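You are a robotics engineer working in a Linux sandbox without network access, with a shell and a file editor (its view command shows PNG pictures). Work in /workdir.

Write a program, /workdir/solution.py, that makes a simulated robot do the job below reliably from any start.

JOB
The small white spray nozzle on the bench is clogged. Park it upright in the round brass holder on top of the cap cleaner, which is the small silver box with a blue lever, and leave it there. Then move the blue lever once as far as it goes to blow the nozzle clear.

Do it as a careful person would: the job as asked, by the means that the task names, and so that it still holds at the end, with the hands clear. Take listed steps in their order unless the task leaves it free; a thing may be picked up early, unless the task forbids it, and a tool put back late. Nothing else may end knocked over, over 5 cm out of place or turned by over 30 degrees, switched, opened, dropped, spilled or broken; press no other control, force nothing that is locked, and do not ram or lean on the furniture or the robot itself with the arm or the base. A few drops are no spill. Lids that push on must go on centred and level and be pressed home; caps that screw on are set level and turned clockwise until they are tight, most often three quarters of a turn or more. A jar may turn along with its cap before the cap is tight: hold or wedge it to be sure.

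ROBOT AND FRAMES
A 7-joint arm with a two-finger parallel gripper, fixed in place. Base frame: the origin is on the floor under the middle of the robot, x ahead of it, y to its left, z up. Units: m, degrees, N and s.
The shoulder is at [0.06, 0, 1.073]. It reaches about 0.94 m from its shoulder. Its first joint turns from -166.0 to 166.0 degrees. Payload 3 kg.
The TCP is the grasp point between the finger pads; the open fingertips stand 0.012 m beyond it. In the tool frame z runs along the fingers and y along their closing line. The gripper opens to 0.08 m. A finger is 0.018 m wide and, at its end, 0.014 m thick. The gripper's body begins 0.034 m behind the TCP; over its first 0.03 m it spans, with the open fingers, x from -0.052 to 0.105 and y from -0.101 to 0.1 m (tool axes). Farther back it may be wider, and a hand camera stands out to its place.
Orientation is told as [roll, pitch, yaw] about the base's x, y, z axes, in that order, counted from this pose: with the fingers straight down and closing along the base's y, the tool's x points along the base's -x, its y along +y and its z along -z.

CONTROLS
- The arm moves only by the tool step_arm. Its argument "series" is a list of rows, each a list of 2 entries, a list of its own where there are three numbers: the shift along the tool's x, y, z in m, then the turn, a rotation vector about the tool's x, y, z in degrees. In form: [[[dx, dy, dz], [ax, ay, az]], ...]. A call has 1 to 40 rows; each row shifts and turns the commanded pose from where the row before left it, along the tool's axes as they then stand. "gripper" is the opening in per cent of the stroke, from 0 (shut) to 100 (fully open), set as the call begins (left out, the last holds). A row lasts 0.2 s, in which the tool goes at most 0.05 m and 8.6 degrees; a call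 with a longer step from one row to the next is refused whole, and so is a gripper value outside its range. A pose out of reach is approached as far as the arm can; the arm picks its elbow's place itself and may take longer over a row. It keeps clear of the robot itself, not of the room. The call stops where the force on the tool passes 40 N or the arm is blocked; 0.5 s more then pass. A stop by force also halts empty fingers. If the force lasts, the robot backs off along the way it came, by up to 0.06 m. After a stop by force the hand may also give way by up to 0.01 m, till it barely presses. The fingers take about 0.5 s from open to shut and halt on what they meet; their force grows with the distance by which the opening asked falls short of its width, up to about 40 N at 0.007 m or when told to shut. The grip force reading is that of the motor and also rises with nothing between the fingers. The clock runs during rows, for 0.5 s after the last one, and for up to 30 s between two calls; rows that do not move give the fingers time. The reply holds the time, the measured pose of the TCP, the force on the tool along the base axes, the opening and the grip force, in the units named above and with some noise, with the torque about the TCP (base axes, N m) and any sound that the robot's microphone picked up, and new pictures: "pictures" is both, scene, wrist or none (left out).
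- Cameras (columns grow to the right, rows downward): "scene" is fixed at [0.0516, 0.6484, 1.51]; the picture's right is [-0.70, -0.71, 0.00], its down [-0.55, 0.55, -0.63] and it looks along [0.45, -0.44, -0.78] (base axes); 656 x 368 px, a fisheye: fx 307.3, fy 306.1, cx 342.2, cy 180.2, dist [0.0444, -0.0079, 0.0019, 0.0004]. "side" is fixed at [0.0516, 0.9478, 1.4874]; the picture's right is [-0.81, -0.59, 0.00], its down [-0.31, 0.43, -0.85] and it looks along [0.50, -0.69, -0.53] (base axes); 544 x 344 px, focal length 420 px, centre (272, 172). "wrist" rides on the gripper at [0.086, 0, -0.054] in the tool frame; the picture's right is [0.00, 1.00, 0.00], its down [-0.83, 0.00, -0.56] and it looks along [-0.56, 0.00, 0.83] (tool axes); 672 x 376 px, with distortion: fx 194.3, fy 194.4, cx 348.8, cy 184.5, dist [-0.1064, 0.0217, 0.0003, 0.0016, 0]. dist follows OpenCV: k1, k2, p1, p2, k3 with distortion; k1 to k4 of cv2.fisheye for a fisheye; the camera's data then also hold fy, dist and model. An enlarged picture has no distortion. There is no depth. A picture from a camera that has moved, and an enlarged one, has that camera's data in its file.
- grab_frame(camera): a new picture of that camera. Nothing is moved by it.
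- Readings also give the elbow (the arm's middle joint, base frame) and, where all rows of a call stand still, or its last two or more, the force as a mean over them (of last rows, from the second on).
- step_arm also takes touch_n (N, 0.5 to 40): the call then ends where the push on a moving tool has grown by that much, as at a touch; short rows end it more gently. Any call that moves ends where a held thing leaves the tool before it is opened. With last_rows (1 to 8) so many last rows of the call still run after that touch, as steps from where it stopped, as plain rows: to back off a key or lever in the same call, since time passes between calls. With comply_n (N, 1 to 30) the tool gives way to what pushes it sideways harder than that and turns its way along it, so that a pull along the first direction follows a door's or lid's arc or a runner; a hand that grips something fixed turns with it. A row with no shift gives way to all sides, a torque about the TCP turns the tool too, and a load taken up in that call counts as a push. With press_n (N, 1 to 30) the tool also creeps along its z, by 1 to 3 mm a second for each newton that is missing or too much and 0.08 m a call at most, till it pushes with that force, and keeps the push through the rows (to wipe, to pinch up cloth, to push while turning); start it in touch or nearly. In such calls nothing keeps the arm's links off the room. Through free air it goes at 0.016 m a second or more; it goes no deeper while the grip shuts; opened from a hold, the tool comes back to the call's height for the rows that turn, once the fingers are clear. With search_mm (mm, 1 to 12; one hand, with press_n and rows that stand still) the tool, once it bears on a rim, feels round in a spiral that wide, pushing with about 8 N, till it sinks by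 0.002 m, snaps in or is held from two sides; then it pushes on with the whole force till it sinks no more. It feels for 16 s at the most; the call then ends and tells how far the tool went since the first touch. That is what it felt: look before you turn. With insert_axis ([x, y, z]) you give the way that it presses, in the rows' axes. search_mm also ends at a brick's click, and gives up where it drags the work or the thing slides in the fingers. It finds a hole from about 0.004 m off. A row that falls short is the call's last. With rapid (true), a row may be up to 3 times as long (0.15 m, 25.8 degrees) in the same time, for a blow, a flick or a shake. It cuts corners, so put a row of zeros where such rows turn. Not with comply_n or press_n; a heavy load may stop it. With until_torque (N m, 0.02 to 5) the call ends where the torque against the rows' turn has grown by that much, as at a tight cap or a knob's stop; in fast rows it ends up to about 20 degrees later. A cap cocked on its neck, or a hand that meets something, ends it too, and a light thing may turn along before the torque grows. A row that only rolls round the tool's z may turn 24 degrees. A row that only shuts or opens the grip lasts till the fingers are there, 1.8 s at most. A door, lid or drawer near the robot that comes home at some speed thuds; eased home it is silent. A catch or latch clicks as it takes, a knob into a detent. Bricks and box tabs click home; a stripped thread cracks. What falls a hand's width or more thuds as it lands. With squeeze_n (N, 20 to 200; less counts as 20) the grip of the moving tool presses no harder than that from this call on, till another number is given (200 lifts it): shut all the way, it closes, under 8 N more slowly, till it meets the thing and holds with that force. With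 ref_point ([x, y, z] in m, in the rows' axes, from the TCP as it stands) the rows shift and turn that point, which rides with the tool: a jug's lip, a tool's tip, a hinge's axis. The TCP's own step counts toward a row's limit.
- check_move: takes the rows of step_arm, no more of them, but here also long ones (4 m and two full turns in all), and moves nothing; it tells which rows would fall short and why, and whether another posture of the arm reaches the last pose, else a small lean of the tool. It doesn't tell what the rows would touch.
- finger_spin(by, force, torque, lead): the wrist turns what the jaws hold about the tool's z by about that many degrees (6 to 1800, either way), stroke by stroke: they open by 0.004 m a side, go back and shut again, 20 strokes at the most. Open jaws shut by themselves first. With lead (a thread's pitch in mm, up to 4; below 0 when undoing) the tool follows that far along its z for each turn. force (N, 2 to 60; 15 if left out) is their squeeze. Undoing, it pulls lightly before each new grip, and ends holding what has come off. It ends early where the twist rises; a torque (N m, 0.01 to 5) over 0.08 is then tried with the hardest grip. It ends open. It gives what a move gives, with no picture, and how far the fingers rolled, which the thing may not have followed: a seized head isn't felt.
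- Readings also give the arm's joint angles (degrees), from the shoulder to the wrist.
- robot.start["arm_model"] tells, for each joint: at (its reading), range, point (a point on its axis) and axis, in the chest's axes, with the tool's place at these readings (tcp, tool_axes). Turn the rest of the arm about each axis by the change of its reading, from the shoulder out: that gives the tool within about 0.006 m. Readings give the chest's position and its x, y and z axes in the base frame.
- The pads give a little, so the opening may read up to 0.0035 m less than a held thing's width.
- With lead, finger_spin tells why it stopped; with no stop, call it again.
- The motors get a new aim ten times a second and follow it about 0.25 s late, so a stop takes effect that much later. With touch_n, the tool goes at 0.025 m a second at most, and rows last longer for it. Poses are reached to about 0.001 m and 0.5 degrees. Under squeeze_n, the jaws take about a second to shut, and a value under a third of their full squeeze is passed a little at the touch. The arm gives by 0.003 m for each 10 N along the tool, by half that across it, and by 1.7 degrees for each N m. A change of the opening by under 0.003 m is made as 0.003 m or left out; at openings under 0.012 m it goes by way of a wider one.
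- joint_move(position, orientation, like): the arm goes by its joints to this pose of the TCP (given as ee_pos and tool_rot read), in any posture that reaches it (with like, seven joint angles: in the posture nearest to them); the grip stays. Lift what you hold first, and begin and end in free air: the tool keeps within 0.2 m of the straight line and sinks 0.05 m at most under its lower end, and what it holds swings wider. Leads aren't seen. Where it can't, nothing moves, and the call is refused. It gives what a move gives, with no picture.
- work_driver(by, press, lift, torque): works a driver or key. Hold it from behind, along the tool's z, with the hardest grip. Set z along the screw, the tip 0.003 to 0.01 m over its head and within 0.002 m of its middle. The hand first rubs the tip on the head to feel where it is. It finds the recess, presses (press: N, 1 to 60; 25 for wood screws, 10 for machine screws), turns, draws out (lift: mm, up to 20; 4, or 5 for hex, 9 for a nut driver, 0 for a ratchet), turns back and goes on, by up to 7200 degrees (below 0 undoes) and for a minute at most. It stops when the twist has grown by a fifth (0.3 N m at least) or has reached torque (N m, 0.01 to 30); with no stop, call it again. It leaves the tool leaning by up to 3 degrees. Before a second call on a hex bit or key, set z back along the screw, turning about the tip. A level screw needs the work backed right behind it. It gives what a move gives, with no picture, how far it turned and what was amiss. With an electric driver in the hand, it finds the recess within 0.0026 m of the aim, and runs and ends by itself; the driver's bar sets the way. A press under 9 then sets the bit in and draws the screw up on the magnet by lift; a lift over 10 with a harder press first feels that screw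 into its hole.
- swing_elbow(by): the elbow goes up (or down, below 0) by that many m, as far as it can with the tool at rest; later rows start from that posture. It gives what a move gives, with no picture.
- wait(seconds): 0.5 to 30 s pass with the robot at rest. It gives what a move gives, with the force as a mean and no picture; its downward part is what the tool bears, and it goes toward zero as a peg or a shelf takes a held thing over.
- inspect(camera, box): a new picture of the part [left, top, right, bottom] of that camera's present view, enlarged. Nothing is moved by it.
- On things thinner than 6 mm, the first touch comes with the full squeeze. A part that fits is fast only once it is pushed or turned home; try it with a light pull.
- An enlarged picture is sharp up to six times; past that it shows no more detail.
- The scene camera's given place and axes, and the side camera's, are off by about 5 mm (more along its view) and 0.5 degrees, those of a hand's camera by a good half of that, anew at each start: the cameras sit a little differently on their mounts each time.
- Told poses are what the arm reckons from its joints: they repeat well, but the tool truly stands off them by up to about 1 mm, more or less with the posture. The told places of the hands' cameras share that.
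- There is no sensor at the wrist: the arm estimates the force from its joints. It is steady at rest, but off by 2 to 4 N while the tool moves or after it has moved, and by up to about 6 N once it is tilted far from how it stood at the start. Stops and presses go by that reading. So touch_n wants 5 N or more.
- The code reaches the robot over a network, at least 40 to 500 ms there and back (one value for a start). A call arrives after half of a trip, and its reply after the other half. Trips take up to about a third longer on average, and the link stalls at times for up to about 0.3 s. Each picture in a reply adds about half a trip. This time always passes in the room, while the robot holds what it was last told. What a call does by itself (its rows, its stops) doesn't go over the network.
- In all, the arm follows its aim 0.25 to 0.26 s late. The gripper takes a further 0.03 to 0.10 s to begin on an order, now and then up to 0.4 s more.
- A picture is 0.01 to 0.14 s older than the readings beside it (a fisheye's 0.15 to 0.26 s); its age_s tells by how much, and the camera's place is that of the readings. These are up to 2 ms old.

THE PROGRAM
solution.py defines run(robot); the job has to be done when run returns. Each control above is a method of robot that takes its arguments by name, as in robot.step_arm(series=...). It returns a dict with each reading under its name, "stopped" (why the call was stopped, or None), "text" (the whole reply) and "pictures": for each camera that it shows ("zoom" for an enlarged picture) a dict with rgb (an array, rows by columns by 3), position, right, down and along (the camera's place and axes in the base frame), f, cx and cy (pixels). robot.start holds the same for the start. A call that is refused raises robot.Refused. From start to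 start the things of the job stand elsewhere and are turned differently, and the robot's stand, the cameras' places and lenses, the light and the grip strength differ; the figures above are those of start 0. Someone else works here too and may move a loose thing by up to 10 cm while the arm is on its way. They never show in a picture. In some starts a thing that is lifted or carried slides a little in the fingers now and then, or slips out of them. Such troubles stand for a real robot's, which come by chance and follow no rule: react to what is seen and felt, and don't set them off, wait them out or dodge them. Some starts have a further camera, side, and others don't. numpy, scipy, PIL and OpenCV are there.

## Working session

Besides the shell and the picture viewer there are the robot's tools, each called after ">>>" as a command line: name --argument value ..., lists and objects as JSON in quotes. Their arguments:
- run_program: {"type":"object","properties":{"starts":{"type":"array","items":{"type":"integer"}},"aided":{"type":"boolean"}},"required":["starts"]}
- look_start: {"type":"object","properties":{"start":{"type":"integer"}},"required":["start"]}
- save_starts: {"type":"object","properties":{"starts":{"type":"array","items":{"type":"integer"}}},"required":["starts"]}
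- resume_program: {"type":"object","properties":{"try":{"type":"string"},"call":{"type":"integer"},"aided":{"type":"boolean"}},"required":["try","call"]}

Start 0 reads:
time_s: 0.0
ee_pos: [0.4391, 0.0847, 1.2568]
tool_rot: [0.0, 0.0, 0.0]
wrist_force: [0.0, 0.0, 0.0]
torque: [0.0, 0.0, 0.0]
finger_gap: 0.08
grip_force: 0.1
joint angles: [6.0, -29.9, 4.8, 120.8, 2.4, 89.0, 10.2]
elbow: [-0.0258, -0.0022, 1.3878]
chest position: [0.0001, 0.0001, 1.0731]
chest axes: [[1.0, 0.0, 0.0], [0.0, 1.0, 0.0], [0.0, 0.0, 1.0]]
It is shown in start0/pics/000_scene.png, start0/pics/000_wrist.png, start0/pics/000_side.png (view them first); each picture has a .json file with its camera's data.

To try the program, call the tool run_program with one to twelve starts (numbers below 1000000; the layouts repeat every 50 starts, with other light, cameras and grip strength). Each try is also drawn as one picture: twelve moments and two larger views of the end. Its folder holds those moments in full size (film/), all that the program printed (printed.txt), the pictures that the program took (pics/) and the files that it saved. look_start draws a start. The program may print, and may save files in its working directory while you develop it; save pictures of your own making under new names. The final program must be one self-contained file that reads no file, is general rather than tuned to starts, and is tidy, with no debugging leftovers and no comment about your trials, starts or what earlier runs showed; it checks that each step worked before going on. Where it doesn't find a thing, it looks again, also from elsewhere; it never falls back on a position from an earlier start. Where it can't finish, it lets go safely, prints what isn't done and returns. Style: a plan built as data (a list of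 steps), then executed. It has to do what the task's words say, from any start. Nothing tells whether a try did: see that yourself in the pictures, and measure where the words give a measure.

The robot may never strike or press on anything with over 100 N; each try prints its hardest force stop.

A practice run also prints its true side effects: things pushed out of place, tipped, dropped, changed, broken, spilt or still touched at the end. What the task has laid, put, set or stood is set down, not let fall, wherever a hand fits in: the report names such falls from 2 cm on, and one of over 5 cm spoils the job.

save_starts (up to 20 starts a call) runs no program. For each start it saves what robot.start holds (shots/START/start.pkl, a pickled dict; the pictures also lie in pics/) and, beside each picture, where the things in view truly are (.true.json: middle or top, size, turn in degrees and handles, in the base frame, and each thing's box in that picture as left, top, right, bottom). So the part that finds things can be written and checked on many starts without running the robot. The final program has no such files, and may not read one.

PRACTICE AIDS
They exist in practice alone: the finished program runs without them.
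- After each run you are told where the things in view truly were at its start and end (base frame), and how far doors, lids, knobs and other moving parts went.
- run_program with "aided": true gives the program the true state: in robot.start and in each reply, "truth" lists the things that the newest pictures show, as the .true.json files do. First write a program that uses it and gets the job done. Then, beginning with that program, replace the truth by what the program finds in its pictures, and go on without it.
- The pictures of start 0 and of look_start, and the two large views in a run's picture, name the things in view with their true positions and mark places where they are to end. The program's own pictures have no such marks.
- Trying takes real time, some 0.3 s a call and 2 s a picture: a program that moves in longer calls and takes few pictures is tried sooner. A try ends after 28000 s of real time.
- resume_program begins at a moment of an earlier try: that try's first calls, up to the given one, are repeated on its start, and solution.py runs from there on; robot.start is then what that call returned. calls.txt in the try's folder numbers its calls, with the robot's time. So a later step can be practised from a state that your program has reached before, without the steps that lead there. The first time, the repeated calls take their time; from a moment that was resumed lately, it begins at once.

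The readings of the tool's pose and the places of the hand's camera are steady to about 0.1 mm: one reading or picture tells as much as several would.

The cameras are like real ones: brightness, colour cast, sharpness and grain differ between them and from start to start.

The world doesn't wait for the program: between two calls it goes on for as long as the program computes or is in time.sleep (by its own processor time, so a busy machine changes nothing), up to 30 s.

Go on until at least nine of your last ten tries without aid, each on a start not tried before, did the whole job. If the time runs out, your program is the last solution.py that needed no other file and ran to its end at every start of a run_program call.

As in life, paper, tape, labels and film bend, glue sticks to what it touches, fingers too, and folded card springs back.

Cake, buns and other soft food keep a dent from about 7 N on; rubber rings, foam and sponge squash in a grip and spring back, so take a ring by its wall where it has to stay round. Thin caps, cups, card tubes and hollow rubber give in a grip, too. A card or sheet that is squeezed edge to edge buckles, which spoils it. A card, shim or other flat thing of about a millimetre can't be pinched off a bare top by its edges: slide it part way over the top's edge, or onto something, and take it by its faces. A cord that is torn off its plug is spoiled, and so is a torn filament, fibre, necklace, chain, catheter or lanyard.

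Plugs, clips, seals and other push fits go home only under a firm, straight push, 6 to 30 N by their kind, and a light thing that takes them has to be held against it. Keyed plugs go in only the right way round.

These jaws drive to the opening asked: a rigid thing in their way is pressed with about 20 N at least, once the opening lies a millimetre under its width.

```bash
cd /workdir; ls -laR . | head -50; cat start0/pics/*.json
```

```text
.:
total 16
drwxr-xr-x  4 agent agent 4096 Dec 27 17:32 .
drwxr-xr-x 22 root  root  4096 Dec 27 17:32 ..
drwxr-xr-x  2 agent agent 4096 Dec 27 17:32 pics
drwxr-xr-x  3 agent agent 4096 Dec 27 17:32 start0

./pics:
total 8
drwxr-xr-x 2 agent agent 4096 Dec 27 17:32 .
drwxr-xr-x 4 agent agent 4096 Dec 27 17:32 ..

./start0:
total 12
drwxr-xr-x 3 agent agent 4096 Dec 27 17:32 .
drwxr-xr-x 4 agent agent 4096 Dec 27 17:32 ..
drwxr-xr-x 2 agent agent 4096 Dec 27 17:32 pics

./start0/pics:
total 1032
drwxr-xr-x 2 agent agent   4096 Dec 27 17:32 .
drwxr-xr-x 3 agent agent   4096 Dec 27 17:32 ..
-rw-r--r-- 1 agent agent    271 Jan  1  1970 000_scene.json
-rw-r--r-- 1 agent agent 361867 Jan  1  1970 000_scene.png
-rw-r--r-- 1 agent agent    198 Jan  1  1970 000_side.json
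-rw-r--r-- 1 agent agent 295812 Jan  1  1970 000_side.png
-rw-r--r-- 1 agent agent    273 Jan  1  1970 000_wrist.json
-rw-r--r-- 1 agent agent 369925 Jan  1  1970 000_wrist.png
{"position": [0.0516, 0.6484, 1.51], "right": [-0.704, -0.7102, 0.0], "down": [-0.5521, 0.5473, -0.629], "along": [0.4467, -0.4428, -0.7774], "f": 307.3, "cx": 342.2, "cy": 180.2, "fy": 306.1, "dist": [0.0444, -0.0079, 0.0019, 0.0004], "model": "fisheye", "age_s": 0.169}{"position": [0.0516, 0.9478, 1.4874], "right": [-0.8099, -0.5865, 0.0], "down": [-0.3128, 0.4319, -0.846], "along": [0.4962, -0.6852, -0.5333], "f": 419.6, "cx": 272.0, "cy": 172.0, "age_s": 0.111}{"position": [0.3529, 0.0855, 1.3109], "right": [-0.0011, 1.0, 0.0001], "down": [0.8267, 0.0009, 0.5627], "along": [0.5627, 0.0007, -0.8267], "f": 194.3, "cx": 348.8, "cy": 184.5, "fy": 194.4, "dist": [-0.1064, 0.0217, 0.0003, 0.0016, 0], "model": "radial", "age_s": 0.029}
```

View /workdir/start0/pics/000_scene.png

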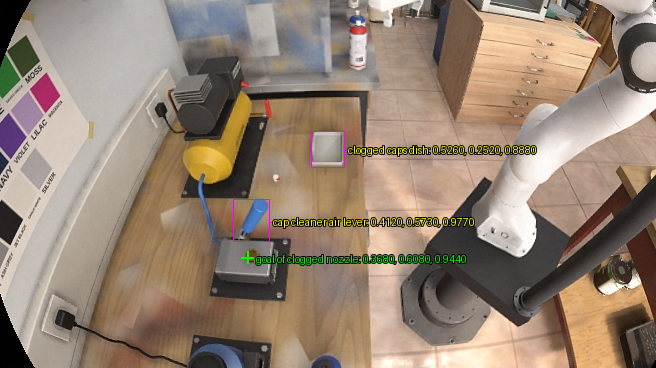

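View /workdir/start0/pics/000_wrist.png

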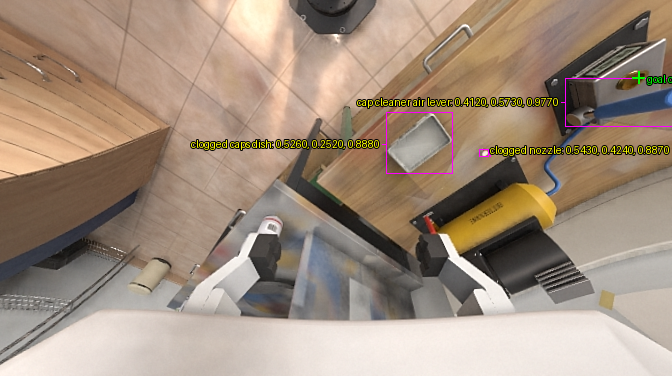

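View /workdir/start0/pics/000_side.png

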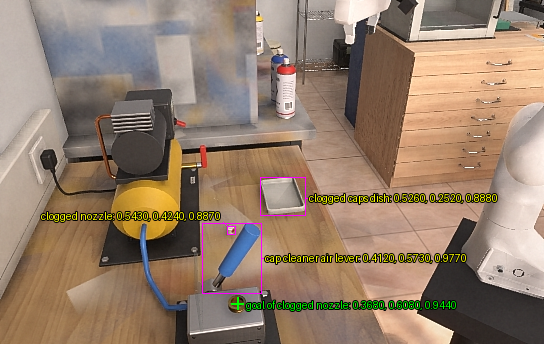

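>>> save_starts --starts '[0,1,2,3,4,5,6,7,8,9,10,11,12,13,14,15,16,17,18,19]'

```text
shots/0: start.pkl, pics/000_scene.true.json, pics/000_wrist.true.json, pics/000_side.true.json
shots/1: start.pkl, pics/000_scene.true.json, pics/000_wrist.true.json, pics/000_side.true.json
shots/2: start.pkl, pics/000_scene.true.json, pics/000_wrist.true.json, pics/000_side.true.json
shots/3: start.pkl, pics/000_scene.true.json, pics/000_wrist.true.json, pics/000_side.true.json
shots/4: start.pkl, pics/000_scene.true.json, pics/000_wrist.true.json, pics/000_side.true.json
shots/5: start.pkl, pics/000_scene.true.json, pics/000_wrist.true.json, pics/000_side.true.json
shots/6: start.pkl, pics/000_scene.true.json, pics/000_wrist.true.json, pics/000_side.true.json
shots/7: start.pkl, pics/000_scene.true.json, pics/000_wrist.true.json, pics/000_side.true.json
shots/8: start.pkl, pics/000_scene.true.json, pics/000_wrist.true.json, pics/000_side.true.json
shots/9: start.pkl, pics/000_scene.true.json, pics/000_wrist.true.json, pics/000_side.true.json
shots/10: start.pkl, pics/000_scene.true.json, pics/000_wrist.true.json, pics/000_side.true.json
shots/11: start.pkl, pics/000_scene.true.json, pics/000_wrist.true.json, pics/000_side.true.json
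shots/12: start.pkl, pics/000_scene.true.json, pics/000_wrist.true.json, pics/000_side.true.json
shots/13: start.pkl, pics/000_scene.true.json, pics/000_wrist.true.json, pics/000_side.true.json
shots/14: start.pkl, pics/000_scene.true.json, pics/000_wrist.true.json, pics/000_side.true.json
shots/15: start.pkl, pics/000_scene.true.json, pics/000_wrist.true.json, pics/000_side.true.json
shots/16: start.pkl, pics/000_scene.true.json, pics/000_wrist.true.json, pics/000_side.true.json
shots/17: start.pkl, pics/000_scene.true.json, pics/000_wrist.true.json, pics/000_side.true.json
shots/18: start.pkl, pics/000_scene.true.json, pics/000_wrist.true.json, pics/000_side.true.json
shots/19: start.pkl, pics/000_scene.true.json, pics/000_wrist.true.json, pics/000_side.true.json
```

```bash
cd /workdir; ls -R shots | head -40; nproc; free -g; python3 -c "import cv2,scipy,numpy;print(cv2.__version__,scipy.__version__,numpy.__version__)"; pip list 2>/dev/null
```

```text
shots:
0
1
10
11
12
13
14
15
16
17
18
19
2
3
4
5
6
7
8
9

shots/0:
pics
start.pkl

shots/0/pics:
000_scene.json
000_scene.png
000_scene.true.json
000_side.json
000_side.png
000_side.true.json
000_wrist.json
000_wrist.png
000_wrist.true.json

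shots/1:
pics
start.pkl
2
               total        used        free      shared  buff/cache   available
Mem:               3           0           3           0           0           3
Swap:              0           0           0
4.12.0 1.16.1 2.3.5
```

```bash
cd /workdir; for f in shots/0/pics/*.true.json; do echo $f; cat $f; echo; done; python3 -c "
import pickle
s=pickle.load(open('shots/0/start.pkl','rb'))
for k,v in s.items():
    if k=='pictures':
        for c,p in v.items(): print(c,{a:(b.shape if a=='rgb' else b) for a,b in p.items()})
    else: print(k,v)
"
```

```text
shots/0/pics/000_scene.true.json
{"time_s": 0.0, "things": [{"name": "clogged nozzle", "centre": [0.543, 0.424, 0.887], "size": [0.015, 0.014, 0.015], "yaw": -87.0, "tilt": 0, "foot_top_z": [0.88, 0.895]}, {"name": "cap cleaner spigot", "top": [0.368, 0.608, 0.944], "size": [0.021, 0.021], "yaw": -135.0}, {"name": "cap cleaner air lever", "centre": [0.412, 0.573, 0.977], "handles": [[0.4, 0.561, 1.007]], "moves": "turns", "axis": [0.71, -0.71, 0.0], "pivot": [0.436, 0.597, 0.92], "now": -0.0, "shut_open": [0.0, 35.0], "box": [233, 199, 269, 241]}, {"name": "clogged caps dish", "centre": [0.526, 0.252, 0.888], "size": [0.13, 0.09, 0.016], "yaw": -45.0, "tilt": 0, "foot_top_z": [0.88, 0.896], "box": [311, 131, 344, 167]}]}
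shots/0/pics/000_side.true.json
{"time_s": 0.0, "things": [{"name": "clogged nozzle", "centre": [0.543, 0.424, 0.887], "size": [0.015, 0.014, 0.015], "yaw": -87.0, "tilt": 0, "foot_top_z": [0.88, 0.895], "box": [227, 226, 235, 234]}, {"name": "cap cleaner spigot", "top": [0.368, 0.608, 0.944], "size": [0.021, 0.021], "yaw": -135.0}, {"name": "cap cleaner air lever", "centre": [0.412, 0.573, 0.977], "handles": [[0.4, 0.561, 1.007]], "moves": "turns", "axis": [0.71, -0.71, 0.0], "pivot": [0.436, 0.597, 0.92], "now": -0.0, "shut_open": [0.0, 35.0], "box": [202, 223, 261, 293]}, {"name": "clogged caps dish", "centre": [0.526, 0.252, 0.888], "size": [0.13, 0.09, 0.016], "yaw": -45.0, "tilt": 0, "foot_top_z": [0.88, 0.896], "box": [260, 177, 305, 215]}]}
shots/0/pics/000_wrist.true.json
{"time_s": 0.0, "things": [{"name": "clogged nozzle", "centre": [0.543, 0.424, 0.887], "size": [0.015, 0.014, 0.015], "yaw": -87.0, "tilt": 0, "foot_top_z": [0.88, 0.895], "box": [479, 149, 488, 156]}, {"name": "cap cleaner spigot", "top": [0.368, 0.608, 0.944], "size": [0.021, 0.021], "yaw": -135.0}, {"name": "cap cleaner air lever", "centre": [0.412, 0.573, 0.977], "handles": [[0.4, 0.561, 1.007]], "moves": "turns", "axis": [0.71, -0.71, 0.0], "pivot": [0.436, 0.597, 0.92], "now": -0.0, "shut_open": [0.0, 35.0], "box": [565, 78, 721, 126]}, {"name": "clogged caps dish", "centre": [0.526, 0.252, 0.888], "size": [0.13, 0.09, 0.016], "yaw": -45.0, "tilt": 0, "foot_top_z": [0.88, 0.896], "box": [386, 112, 452, 173]}]}
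stopped None
text time_s: 0.0
ee_pos: [0.4391, 0.0847, 1.2568]
tool_rot: [0.0, 0.0, 0.0]
wrist_force: [0.0, 0.0, 0.0]
torque: [0.0, 0.0, 0.0]
finger_gap: 0.08
grip_force: 0.1
joint angles: [6.0, -29.9, 4.8, 120.8, 2.4, 89.0, 10.2]
elbow: [-0.0258, -0.0022, 1.3878]
chest position: [0.0001, 0.0001, 1.0731]
chest axes: [[1.0, 0.0, 0.0], [0.0, 1.0, 0.0], [0.0, 0.0, 1.0]]
time_s 0.0
ee_pos [0.4391, 0.0847, 1.2568]
tool_rot [0.0, 0.0, 0.0]
wrist_force [0.0, 0.0, 0.0]
torque [0.0, 0.0, 0.0]
finger_gap 0.08
grip_force 0.1
joint angles [6.0, -29.9, 4.8, 120.8, 2.4, 89.0, 10.2]
elbow [-0.0258, -0.0022, 1.3878]
chest position [0.0001, 0.0001, 1.0731]
chest axes [[1.0, 0.0, 0.0], [0.0, 1.0, 0.0], [0.0, 0.0, 1.0]]
scene {'position': array([0.0516, 0.6484, 1.51  ]), 'right': array([-0.704 , -0.7102,  0.    ]), 'down': array([-0.5521,  0.5473, -0.629 ]), 'along': array([ 0.4467, -0.4428, -0.7774]), 'f': 307.3, 'cx': 342.2, 'cy': 180.2, 'fy': 306.1, 'dist': array([ 0.0444, -0.0079,  0.0019,  0.0004]), 'model': 'fisheye', 'age_s': 0.169, 'rgb': (368, 656, 3)}
wrist {'position': array([0.3529, 0.0855, 1.3109]), 'right': array([-1.1e-03,  1.0e+00,  1.0e-04]), 'down': array([0.8267, 0.0009, 0.5627]), 'along': array([ 5.627e-01,  7.000e-04, -8.267e-01]), 'f': 194.3, 'cx': 348.8, 'cy': 184.5, 'fy': 194.4, 'dist': array([-0.1064,  0.0217,  0.0003,  0.0016,  0.    ]), 'model': 'radial', 'age_s': 0.029, 'rgb': (376, 672, 3)}
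side {'position': array([0.0516, 0.9478, 1.4874]), 'right': array([-0.8099, -0.5865,  0.    ]), 'down': array([-0.3128,  0.4319, -0.846 ]), 'along': array([ 0.4962, -0.6852, -0.5333]), 'f': 419.6, 'cx': 272.0, 'cy': 172.0, 'age_s': 0.111, 'rgb': (344, 544, 3)}
arm_model {'at': [6.03, -29.87, 4.83, 120.78, 2.38, 88.98, 10.17], 'range': [[-164.0, 164.0], [-99.0, 99.0], [-164.0, 164.0], [6.0, 174.0], [-164.0, 164.0], [-33.0, 179.0], [-209.0, 119.0]], 'point': [[0.06, 0.0, 0.0], [0.06, 0.0, 0.0], [-0.0965, -0.0165, 0.274], [-0.0264, -0.0021, 0.315], [0.3523, 0.0694, 0.3907], [0.3523, 0.0694, 0.3907], [0.439, 0.0849, 0.2838]], 'axis': [[0.0, 0.0, 1.0], [-0.1051, 0.9945, 0.0], [-0.4953, -0.0524, 0.8671], [-0.1774, 0.9833, -0.042], [0.9841, 0.1768, -0.0173], [-0.1768, 0.9842, -0.0004], [0.0005, -0.0003, -1.0]], 'slides': [False, False, False, False, False, False, False], 'tcp': [0.439, 0.0849, 0.1838], 'tool_axes': [[-1.0, -0.0002, -0.0005], [-0.0002, 1.0, -0.0003], [0.0005, -0.0003, -1.0]]}
```

>>> save_starts --starts '[20,21,22,23,24,25,26,27,28,29,30,31,32,33,34,35,36,37,38,39]'

```text
shots/20: start.pkl, pics/000_scene.true.json, pics/000_wrist.true.json, pics/000_side.true.json
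shots/21: start.pkl, pics/000_scene.true.json, pics/000_wrist.true.json, pics/000_side.true.json
shots/22: start.pkl, pics/000_scene.true.json, pics/000_wrist.true.json, pics/000_side.true.json
shots/23: start.pkl, pics/000_scene.true.json, pics/000_wrist.true.json, pics/000_side.true.json
shots/24: start.pkl, pics/000_scene.true.json, pics/000_wrist.true.json, pics/000_side.true.json
shots/25: start.pkl, pics/000_scene.true.json, pics/000_wrist.true.json, pics/000_side.true.json
shots/26: start.pkl, pics/000_scene.true.json, pics/000_wrist.true.json, pics/000_side.true.json
shots/27: start.pkl, pics/000_scene.true.json, pics/000_wrist.true.json, pics/000_side.true.json
shots/28: start.pkl, pics/000_scene.true.json, pics/000_wrist.true.json, pics/000_side.true.json
shots/29: start.pkl, pics/000_scene.true.json, pics/000_wrist.true.json, pics/000_side.true.json
shots/30: start.pkl, pics/000_scene.true.json, pics/000_wrist.true.json, pics/000_side.true.json
shots/31: start.pkl, pics/000_scene.true.json, pics/000_wrist.true.json, pics/000_side.true.json
shots/32: start.pkl, pics/000_scene.true.json, pics/000_wrist.true.json, pics/000_side.true.json
shots/33: start.pkl, pics/000_scene.true.json, pics/000_wrist.true.json, pics/000_side.true.json
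shots/34: start.pkl, pics/000_scene.true.json, pics/000_wrist.true.json, pics/000_side.true.json
shots/35: start.pkl, pics/000_scene.true.json, pics/000_wrist.true.json, pics/000_side.true.json
shots/36: start.pkl, pics/000_scene.true.json, pics/000_wrist.true.json, pics/000_side.true.json
shots/37: start.pkl, pics/000_scene.true.json, pics/000_wrist.true.json, pics/000_side.true.json
shots/38: start.pkl, pics/000_scene.true.json, pics/000_wrist.true.json, pics/000_side.true.json
shots/39: start.pkl, pics/000_scene.true.json, pics/000_wrist.true.json, pics/000_side.true.json
```

```bash
cd /workdir; cat > tab.py <<'E'
import json,pickle,glob,numpy as np
for s in range(40):
    st=pickle.load(open(f'shots/{s}/start.pkl','rb'))
    T={}
    for c in ['scene','side','wrist']:
        try:
            for t in json.load(open(f'shots/{s}/pics/000_{c}.true.json'))['things']: T.setdefault(t['name'],t)
        except FileNotFoundError: pass
    n=T.get('clogged nozzle',{});sp=T.get('cap cleaner spigot',{});l=T.get('cap cleaner air lever',{});d=T.get('clogged caps dish',{})
    print(s,list(st['pictures']),st['ee_pos'],st['tool_rot'],st['chest position'][2],'scene',st['pictures']['scene']['position'].round(2))
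    print('    noz',n.get('centre'),n.get('size'),n.get('yaw'),n.get('tilt'),'| spig',sp.get('top'),sp.get('size'),sp.get('yaw'),'| dish',d.get('centre'))
    print('    lev',l.get('handles'),l.get('pivot'),l.get('axis'),l.get('shut_open'),[k for k in T if k not in('clogged nozzle','cap cleaner spigot','cap cleaner air lever','clogged caps dish')])
E
python3 tab.py
python3 -c "
from PIL import Image
for k in range(2):
    W=Image.new('RGB',(656*3,368*4))
    for i in range(12):
        W.paste(Image.open(f'shots/{k*12+i}/pics/000_scene.png'),(656*(i%3),368*(i//3)))
    W.save(f'pics/m{k}.png')
"
```

```text
0 ['scene', 'wrist', 'side'] [0.4391, 0.0847, 1.2568] [0.0, 0.0, 0.0] 1.0731 scene [0.05 0.65 1.51]
    noz [0.543, 0.424, 0.887] [0.015, 0.014, 0.015] -87.0 0 | spig [0.368, 0.608, 0.944] [0.021, 0.021] -135.0 | dish [0.526, 0.252, 0.888]
    lev [[0.4, 0.561, 1.007]] [0.436, 0.597, 0.92] [0.71, -0.71, 0.0] [0.0, 35.0] []
1 ['scene', 'wrist', 'side'] [0.2207, 0.4504, 1.2222] [0.0, -0.1, -0.1] 1.0729 scene [ 0.22 -0.65  1.67]
    noz [0.387, 0.507, 0.887] [0.015, 0.014, 0.015] -107.0 0 | spig [0.297, 0.537, 0.944] [0.021, 0.021] -135.0 | dish [0.394, 0.243, 0.888]
    lev [[0.33, 0.491, 1.007]] [0.365, 0.526, 0.92] [0.71, -0.71, 0.0] [0.0, 35.0] ['ink bottle cap', 'ink bottle', 'ink mixer cup', 'ink mixer switch']
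2 ['scene', 'wrist', 'side'] [0.4361, 0.2322, 1.2721] [-0.1, 0.0, 0.0] 1.0731 scene [0.05 0.65 1.67]
    noz [0.213, 0.491, 0.887] [0.015, 0.014, 0.015] 136.0 0 | spig [0.368, 0.537, 0.944] [0.021, 0.021] -135.0 | dish [0.377, 0.264, 0.888]
    lev [[0.4, 0.491, 1.007]] [0.435, 0.526, 0.92] [0.71, -0.71, 0.0] [0.0, 35.0] ['compressor switch', 'compressor drain valve']
3 ['scene', 'wrist', 'side'] [0.2056, 0.3628, 1.2793] [-0.1, 0.0, 0.1] 1.073 scene [ 0.4  -0.65  1.67]
    noz [0.329, 0.329, 0.887] [0.015, 0.014, 0.015] -107.0 0 | spig [0.332, 0.502, 0.944] [0.021, 0.021] -135.0 | dish None
    lev [[0.365, 0.455, 1.007]] [0.4, 0.491, 0.92] [0.71, -0.71, 0.0] [0.0, 35.0] ['ink bottle cap', 'ink bottle']
4 ['scene', 'wrist', 'side'] [0.4608, 0.1523, 1.2885] [0.0, 0.1, 0.0] 1.0729 scene [ 0.22 -0.65  1.67]
    noz [0.167, 0.622, 0.887] [0.015, 0.014, 0.015] 4.0 0 | spig [0.297, 0.537, 0.944] [0.021, 0.021] -135.0 | dish [0.363, 0.321, 0.888]
    lev [[0.33, 0.491, 1.007]] [0.365, 0.526, 0.92] [0.71, -0.71, 0.0] [0.0, 35.0] ['compressor switch', 'compressor drain valve']
5 ['scene', 'wrist', 'side'] [0.46, 0.2086, 1.2208] [0.0, 0.1, 0.0] 1.0729 scene [0.22 0.65 1.67]
    noz [0.242, 0.624, 0.887] [0.015, 0.014, 0.015] 160.0 0 | spig [0.33, 0.59, 0.944] [0.021, 0.021] -90.0 | dish [0.635, 0.45, 0.888]
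    lev [[0.386, 0.58, 1.007]] [0.386, 0.63, 0.92] [1.0, 0.0, 0.0] [0.0, 35.0] []
6 ['scene', 'wrist', 'side'] [0.2516, 0.3935, 1.2366] [0.0, 0.0, 0.0] 1.0731 scene [0.05 0.5  1.51]
    noz [0.304, 0.33, 0.887] [0.015, 0.014, 0.015] 142.0 0 | spig [0.332, 0.502, 0.944] [0.021, 0.021] -135.0 | dish [0.351, 0.238, 0.888]
    lev [[0.365, 0.455, 1.007]] [0.4, 0.491, 0.92] [0.71, -0.71, 0.0] [0.0, 35.0] ['ink bottle cap', 'ink bottle', 'ink mixer cup', 'ink mixer switch']
7 ['scene', 'wrist', 'side'] [0.4521, 0.176, 1.3044] [0.0, 0.1, -0.1] 1.0732 scene [0.4  0.65 1.67]
    noz [0.013, 0.672, 0.887] [0.015, 0.014, 0.015] -28.0 0 | spig [0.368, 0.537, 0.944] [0.021, 0.021] -135.0 | dish None
    lev [[0.4, 0.491, 1.007]] [0.436, 0.526, 0.92] [0.71, -0.71, 0.0] [0.0, 35.0] ['compressor switch']
8 ['scene', 'wrist', 'side'] [0.4005, 0.0897, 1.2123] [0.0, 0.1, 0.0] 1.0732 scene [0.22 0.5  1.51]
    noz [0.422, 0.383, 0.887] [0.015, 0.014, 0.015] 27.0 0 | spig [0.368, 0.537, 0.944] [0.021, 0.021] -135.0 | dish [0.503, 0.204, 0.888]
    lev [[0.4, 0.491, 1.007]] [0.436, 0.526, 0.92] [0.71, -0.71, 0.0] [0.0, 35.0] ['compressor switch', 'compressor drain valve']
9 ['scene', 'wrist', 'side'] [0.2688, 0.2826, 1.2382] [0.0, 0.0, 0.0] 1.0731 scene [ 0.05 -0.5   1.51]
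    noz [0.476, 0.49, 0.887] [0.015, 0.014, 0.015] -28.0 0 | spig [0.69, 0.17, 0.944] [0.021, 0.021] -180.0 | dish None
    lev [[0.68, 0.114, 1.007]] [0.73, 0.114, 0.92] [0.0, -1.0, 0.0] [0.0, 35.0] ['ink bottle cap', 'ink bottle']
10 ['scene', 'wrist', 'side'] [0.418, 0.2858, 1.3016] [0.0, 0.0, 0.0] 1.0729 scene [0.05 0.65 1.67]
    noz [0.165, 0.523, 0.887] [0.015, 0.014, 0.015] -20.0 0 | spig [0.368, 0.537, 0.944] [0.021, 0.021] -135.0 | dish [0.432, 0.275, 0.888]
    lev [[0.4, 0.491, 1.007]] [0.436, 0.526, 0.92] [0.71, -0.71, 0.0] [0.0, 35.0] ['compressor switch']
11 ['scene', 'wrist', 'side'] [0.3826, 0.1608, 1.2752] [0.0, 0.0, 0.0] 1.0731 scene [0.22 0.65 1.51]
    noz [0.439, 0.407, 0.887] [0.015, 0.014, 0.015] 2.0 0 | spig [0.403, 0.573, 0.944] [0.021, 0.021] -135.0 | dish [0.561, 0.217, 0.888]
    lev [[0.436, 0.526, 1.007]] [0.471, 0.561, 0.92] [0.71, -0.71, 0.0] [0.0, 35.0] []
12 ['scene', 'wrist', 'side'] [0.0197, 0.3831, 1.2097] [0.0, 0.0, 0.1] 1.0732 scene [0.4  0.5  1.51]
    noz [0.255, 0.485, 0.887] [0.015, 0.014, 0.015] 77.0 0 | spig [0.403, 0.573, 0.944] [0.021, 0.021] -135.0 | dish None
    lev [[0.436, 0.526, 1.007]] [0.471, 0.561, 0.92] [0.71, -0.71, 0.0] [0.0, 35.0] ['ink bottle cap', 'ink bottle']
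13 ['scene', 'wrist', 'side'] [0.2281, 0.3841, 1.1968] [0.0, 0.0, 0.0] 1.0729 scene [ 0.22 -0.65  1.67]
    noz [0.207, 0.544, 0.887] [0.015, 0.014, 0.015] -146.0 0 | spig [0.368, 0.608, 0.944] [0.021, 0.021] -135.0 | dish [0.377, 0.401, 0.888]
    lev [[0.4, 0.562, 1.007]] [0.435, 0.597, 0.92] [0.71, -0.71, 0.0] [0.0, 35.0] ['ink bottle cap', 'ink bottle']
14 ['scene', 'wrist', 'side'] [0.3805, 0.2893, 1.2074] [0.0, 0.0, 0.0] 1.0731 scene [ 0.05 -0.5   1.67]
    noz [0.395, 0.444, 0.887] [0.015, 0.014, 0.015] -58.0 0 | spig [0.59, 0.07, 0.944] [0.021, 0.021] 180.0 | dish None
    lev [[0.58, 0.014, 1.007]] [0.63, 0.014, 0.92] [0.0, -1.0, 0.0] [0.0, 35.0] ['ink bottle cap', 'ink bottle', 'ink mixer cup', 'ink mixer switch', 'stirring stick', 'black tint pump']
15 ['scene', 'wrist', 'side'] [0.071, 0.4915, 1.2562] [-0.1, 0.1, 0.0] 1.0729 scene [ 0.4  -0.5   1.51]
    noz [0.341, 0.33, 0.887] [0.015, 0.014, 0.015] 64.0 0 | spig [0.332, 0.502, 0.944] [0.021, 0.021] -135.0 | dish None
    lev [[0.365, 0.455, 1.007]] [0.4, 0.491, 0.92] [0.71, -0.71, 0.0] [0.0, 35.0] ['ink bottle cap', 'ink bottle', 'ink mixer cup', 'ink mixer switch', 'black tint pump', 'stirring stick']
16 ['scene', 'wrist', 'side'] [0.0637, 0.3943, 1.2841] [0.0, 0.0, 0.0] 1.0731 scene [ 0.4  -0.5   1.67]
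    noz [0.032, 0.497, 0.887] [0.015, 0.014, 0.015] 85.0 0 | spig [0.368, 0.467, 0.944] [0.021, 0.021] -135.0 | dish None
    lev [[0.4, 0.42, 1.007]] [0.435, 0.455, 0.92] [0.71, -0.71, 0.0] [0.0, 35.0] ['ink bottle cap', 'ink bottle', 'ink mixer cup', 'ink mixer switch']
17 ['scene', 'wrist', 'side'] [0.3638, -0.1348, 1.2247] [0.0, 0.0, 0.0] 1.0731 scene [ 0.4  -0.5   1.67]
    noz [0.325, -0.31, 0.887] [0.015, 0.014, 0.015] -11.0 0 | spig [0.537, -0.368, 0.944] [0.021, 0.021] 135.0 | dish None
    lev [[0.491, -0.4, 1.007]] [0.526, -0.436, 0.92] [-0.71, -0.71, 0.0] [0.0, 35.0] ['ink bottle cap', 'ink bottle']
18 ['scene', 'wrist', 'side'] [0.4646, 0.1404, 1.2985] [0.0, 0.0, 0.0] 1.0731 scene [ 0.22 -0.65  1.67]
    noz [0.192, 0.668, 0.887] [0.015, 0.014, 0.015] 55.0 0 | spig [0.403, 0.573, 0.944] [0.021, 0.021] -135.0 | dish [0.424, 0.31, 0.888]
    lev [[0.436, 0.526, 1.007]] [0.471, 0.561, 0.92] [0.71, -0.71, 0.0] [0.0, 35.0] ['compressor switch']
19 ['scene', 'wrist', 'side'] [0.4496, 0.0079, 1.1968] [0.0, 0.0, 0.0] 1.073 scene [ 0.05 -0.5   1.67]
    noz [0.469, 0.286, 0.887] [0.015, 0.014, 0.015] -99.0 0 | spig [0.403, 0.502, 0.944] [0.021, 0.021] -135.0 | dish [0.544, 0.163, 0.888]
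    lev [[0.435, 0.455, 1.007]] [0.471, 0.491, 0.92] [0.71, -0.71, 0.0] [0.0, 35.0] ['compressor switch', 'compressor drain valve']
20 ['scene', 'wrist', 'side'] [0.473, -0.0178, 1.2937] [0.0, 0.0, 0.0] 1.0728 scene [0.22 0.65 1.67]
    noz [0.587, 0.126, 0.887] [0.015, 0.014, 0.015] -109.0 0 | spig [0.69, 0.12, 0.944] [0.021, 0.021] 180.0 | dish [0.55, -0.027, 0.888]
    lev [[0.68, 0.064, 1.007]] [0.73, 0.064, 0.92] [0.0, -1.0, 0.0] [0.0, 35.0] []
21 ['scene', 'wrist', 'side'] [0.4803, 0.2489, 1.3033] [0.0, 0.0, 0.0] 1.0731 scene [0.05 0.65 1.67]
    noz [0.508, 0.083, 0.887] [0.015, 0.014, 0.015] 105.0 0 | spig [0.59, 0.07, 0.944] [0.021, 0.021] -180.0 | dish None
    lev [[0.58, 0.014, 1.007]] [0.63, 0.014, 0.92] [0.0, -1.0, 0.0] [0.0, 35.0] ['ink bottle cap', 'black tint pump', 'ink mixer cup', 'ink bottle', 'ink mixer switch', 'stirring stick']
22 ['scene', 'wrist', 'side'] [0.3928, 0.1687, 1.2015] [0.0, 0.0, 0.0] 1.0729 scene [0.4  0.5  1.51]
    noz [0.533, 0.27, 0.887] [0.015, 0.014, 0.015] 80.0 0 | spig [0.438, 0.537, 0.944] [0.021, 0.021] -135.0 | dish [0.606, 0.172, 0.888]
    lev [[0.471, 0.491, 1.007]] [0.506, 0.526, 0.92] [0.71, -0.71, 0.0] [0.0, 35.0] []
23 ['scene', 'wrist', 'side'] [0.2443, 0.3323, 1.2497] [0.1, 0.0, 0.1] 1.0732 scene [0.4  0.65 1.67]
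    noz [0.356, 0.486, 0.887] [0.015, 0.014, 0.015] 32.0 0 | spig [0.403, 0.573, 0.944] [0.021, 0.021] -135.0 | dish None
    lev [[0.436, 0.526, 1.007]] [0.471, 0.561, 0.92] [0.71, -0.71, 0.0] [0.0, 35.0] ['ink bottle cap', 'ink bottle']
24 ['scene', 'wrist', 'side'] [0.538, 0.0923, 1.2842] [0.0, 0.0, 0.0] 1.0729 scene [ 0.05 -0.65  1.51]
    noz [0.44, 0.17, 0.887] [0.015, 0.014, 0.015] -84.0 0 | spig [0.368, 0.537, 0.944] [0.021, 0.021] -135.0 | dish [0.542, 0.165, 0.888]
    lev [[0.4, 0.491, 1.007]] [0.435, 0.526, 0.92] [0.71, -0.71, 0.0] [0.0, 35.0] ['compressor switch', 'compressor drain valve']
25 ['scene', 'wrist', 'side'] [0.0548, 0.4369, 1.2121] [0.0, 0.0, 0.0] 1.073 scene [ 0.4  -0.65  1.67]
    noz [0.169, 0.446, 0.887] [0.015, 0.014, 0.015] 139.0 0 | spig [0.332, 0.573, 0.944] [0.021, 0.021] -135.0 | dish None
    lev [[0.365, 0.526, 1.007]] [0.4, 0.562, 0.92] [0.71, -0.71, 0.0] [0.0, 35.0] ['ink bottle cap', 'ink bottle', 'ink mixer switch', 'ink mixer cup']
26 ['scene', 'wrist', 'side'] [0.4528, 0.0794, 1.2861] [0.0, 0.0, -0.1] 1.0731 scene [0.4  0.65 1.67]
    noz [0.506, 0.294, 0.887] [0.015, 0.014, 0.015] 92.0 0 | spig [0.64, 0.12, 0.944] [0.021, 0.021] 180.0 | dish [0.5, -0.117, 0.888]
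    lev [[0.63, 0.064, 1.007]] [0.68, 0.064, 0.92] [0.0, -1.0, 0.0] [0.0, 35.0] ['ink bottle cap', 'ink bottle']
27 ['scene', 'wrist', 'side'] [0.0898, 0.4714, 1.3015] [-0.1, 0.2, 0.0] 1.0729 scene [ 0.4  -0.65  1.67]
    noz [0.465, 0.345, 0.887] [0.015, 0.014, 0.015] -41.0 0 | spig [0.368, 0.537, 0.944] [0.021, 0.021] -135.0 | dish None
    lev [[0.4, 0.491, 1.007]] [0.435, 0.526, 0.92] [0.71, -0.71, 0.0] [0.0, 35.0] ['ink bottle cap', 'ink bottle', 'ink mixer cup']
28 ['scene', 'wrist', 'side'] [-0.069, -0.5437, 1.2863] [0.1, 0.0, 0.2] 1.0729 scene [ 0.4  -0.5   1.67]
    noz [0.379, -0.708, 0.887] [0.015, 0.014, 0.015] -47.0 0 | spig [0.37, -0.59, 0.944] [0.021, 0.021] 90.0 | dish None
    lev [[0.314, -0.58, 1.007]] [0.314, -0.63, 0.92] [-1.0, 0.0, 0.0] [0.0, 35.0] ['compressor switch', 'compressor drain valve']
29 ['scene', 'wrist', 'side'] [0.0403, 0.407, 1.2259] [0.0, 0.0, 0.1] 1.073 scene [0.22 0.5  1.51]
    noz [0.11, 0.692, 0.887] [0.015, 0.014, 0.015] -76.0 0 | spig [0.368, 0.537, 0.944] [0.021, 0.021] -135.0 | dish None
    lev [[0.4, 0.491, 1.007]] [0.436, 0.526, 0.92] [0.71, -0.71, 0.0] [0.0, 35.0] ['ink bottle cap', 'ink bottle', 'ink mixer switch']
30 ['scene', 'wrist', 'side'] [0.5487, 0.0701, 1.2406] [0.0, 0.0, 0.0] 1.073 scene [0.4  0.5  1.51]
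    noz [0.399, 0.401, 0.887] [0.015, 0.014, 0.015] 68.0 0 | spig [0.438, 0.537, 0.944] [0.021, 0.021] -135.0 | dish [0.439, 0.255, 0.888]
    lev [[0.471, 0.491, 1.007]] [0.506, 0.526, 0.92] [0.71, -0.71, 0.0] [0.0, 35.0] ['compressor switch', 'compressor drain valve']
31 ['scene', 'wrist', 'side'] [0.0952, 0.4693, 1.2377] [0.0, 0.0, 0.0] 1.0731 scene [0.22 0.5  1.67]
    noz [0.253, 0.434, 0.887] [0.015, 0.014, 0.015] -19.0 0 | spig [0.403, 0.573, 0.944] [0.021, 0.021] -135.0 | dish None
    lev [[0.435, 0.526, 1.007]] [0.471, 0.562, 0.92] [0.71, -0.71, 0.0] [0.0, 35.0] ['ink bottle cap', 'ink bottle', 'ink mixer switch', 'ink mixer cup']
32 ['scene', 'wrist', 'side'] [0.36, 0.2562, 1.2772] [0.0, 0.0, 0.0] 1.0731 scene [0.05 0.5  1.51]
    noz [0.393, 0.414, 0.887] [0.015, 0.014, 0.015] -84.0 0 | spig [0.368, 0.537, 0.944] [0.021, 0.021] -135.0 | dish [0.376, 0.263, 0.888]
    lev [[0.4, 0.491, 1.007]] [0.435, 0.526, 0.92] [0.71, -0.71, 0.0] [0.0, 35.0] ['compressor switch']
33 ['scene', 'wrist', 'side'] [0.0039, 0.4496, 1.2529] [0.2, 0.0, 0.1] 1.0729 scene [0.22 0.5  1.51]
    noz [0.143, 0.537, 0.887] [0.015, 0.014, 0.015] 166.0 0 | spig [0.403, 0.573, 0.944] [0.021, 0.021] -135.0 | dish None
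    lev [[0.435, 0.526, 1.007]] [0.471, 0.562, 0.92] [0.71, -0.71, 0.0] [0.0, 35.0] ['ink bottle cap', 'ink bottle']
34 ['scene', 'wrist', 'side'] [0.0574, 0.3887, 1.2477] [0.1, 0.0, 0.2] 1.0731 scene [0.4  0.65 1.67]
    noz [0.169, 0.506, 0.887] [0.015, 0.014, 0.015] 10.0 0 | spig [0.403, 0.573, 0.944] [0.021, 0.021] -135.0 | dish None
    lev [[0.435, 0.526, 1.007]] [0.471, 0.562, 0.92] [0.71, -0.71, 0.0] [0.0, 35.0] ['ink bottle cap', 'ink bottle']
35 ['scene', 'wrist', 'side'] [0.4361, 0.199, 1.3039] [0.0, 0.0, 0.0] 1.0731 scene [0.22 0.65 1.51]
    noz [0.383, 0.257, 0.887] [0.015, 0.014, 0.015] -51.0 0 | spig [0.59, 0.12, 0.944] [0.021, 0.021] -180.0 | dish None
    lev [[0.58, 0.064, 1.007]] [0.63, 0.064, 0.92] [0.0, -1.0, 0.0] [0.0, 35.0] ['ink bottle cap', 'ink bottle', 'ink mixer cup']
36 ['scene', 'wrist', 'side'] [0.28, 0.3055, 1.2936] [0.0, 0.0, 0.0] 1.073 scene [ 0.05 -0.5   1.51]
    noz [0.181, 0.597, 0.887] [0.015, 0.014, 0.015] -28.0 0 | spig [0.332, 0.573, 0.944] [0.021, 0.021] -135.0 | dish [0.335, 0.372, 0.888]
    lev [[0.365, 0.526, 1.007]] [0.4, 0.561, 0.92] [0.71, -0.71, 0.0] [0.0, 35.0] []
37 ['scene', 'wrist', 'side'] [0.0348, 0.4512, 1.1968] [0.0, 0.0, 0.0] 1.0729 scene [0.05 0.65 1.51]
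    noz [0.21, 0.582, 0.887] [0.015, 0.014, 0.015] -169.0 0 | spig [0.297, 0.537, 0.944] [0.021, 0.021] -135.0 | dish None
    lev [[0.329, 0.491, 1.007]] [0.365, 0.526, 0.92] [0.71, -0.71, 0.0] [0.0, 35.0] ['ink bottle cap', 'ink bottle', 'ink mixer cup', 'ink mixer switch', 'stirring stick']
38 ['scene', 'wrist', 'side'] [0.3354, 0.3588, 1.2052] [0.0, 0.0, 0.0] 1.0731 scene [0.05 0.65 1.51]
    noz [0.445, 0.383, 0.887] [0.015, 0.014, 0.015] 71.0 0 | spig [0.368, 0.537, 0.944] [0.021, 0.021] -135.0 | dish [0.444, 0.263, 0.888]
    lev [[0.4, 0.491, 1.007]] [0.436, 0.526, 0.92] [0.71, -0.71, 0.0] [0.0, 35.0] ['ink bottle', 'compressor switch']
39 ['scene', 'wrist', 'side'] [0.1211, -0.4783, 1.2147] [0.0, 0.0, 0.0] 1.0731 scene [ 0.4  -0.65  1.67]
    noz [0.413, -0.174, 0.887] [0.015, 0.014, 0.015] -35.0 0 | spig [0.537, -0.368, 0.944] [0.021, 0.021] 135.0 | dish [0.366, -0.342, 0.888]
    lev [[0.491, -0.4, 1.007]] [0.526, -0.436, 0.92] [-0.71, -0.71, 0.0] [0.0, 35.0] ['compressor switch', 'compressor drain valve']
```

View /workdir/pics/m0.png

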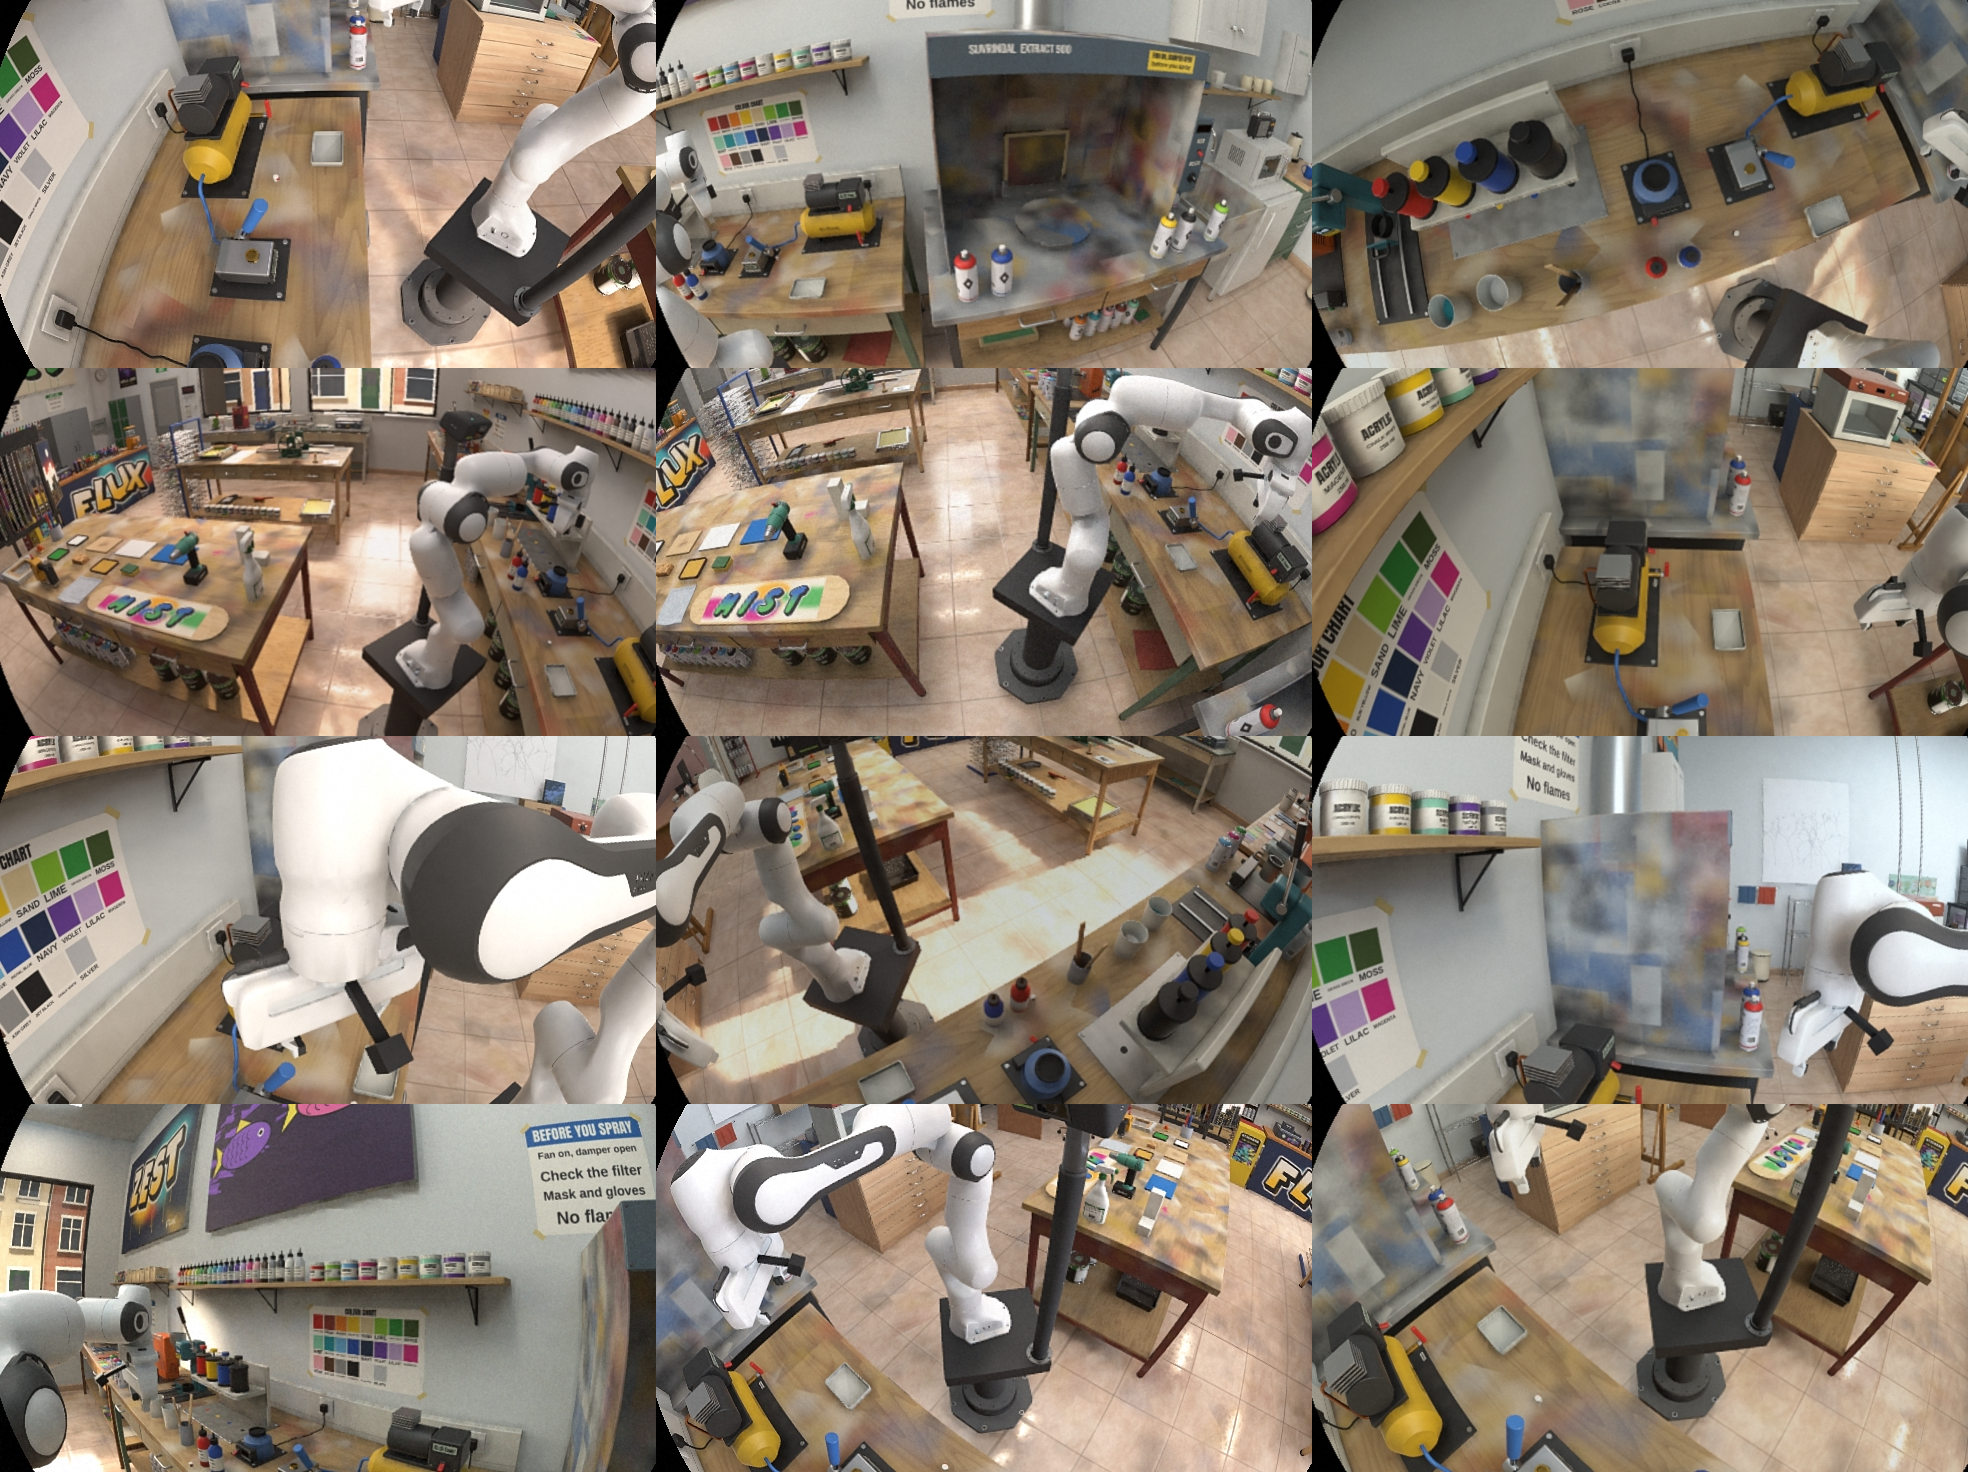

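```bash
cd /workdir; python3 -c "
from PIL import Image
for c,(w,h) in dict(side=(544,344),wrist=(672,376)).items():
  for k in range(2):
    W=Image.new('RGB',(w*3,h*4))
    for i in range(12):
        W.paste(Image.open(f'shots/{k*12+i}/pics/000_{c}.png'),(w*(i%3),h*(i//3)))
    W.save(f'pics/m{c}{k}.png')
"
```

```text
(no output)
```

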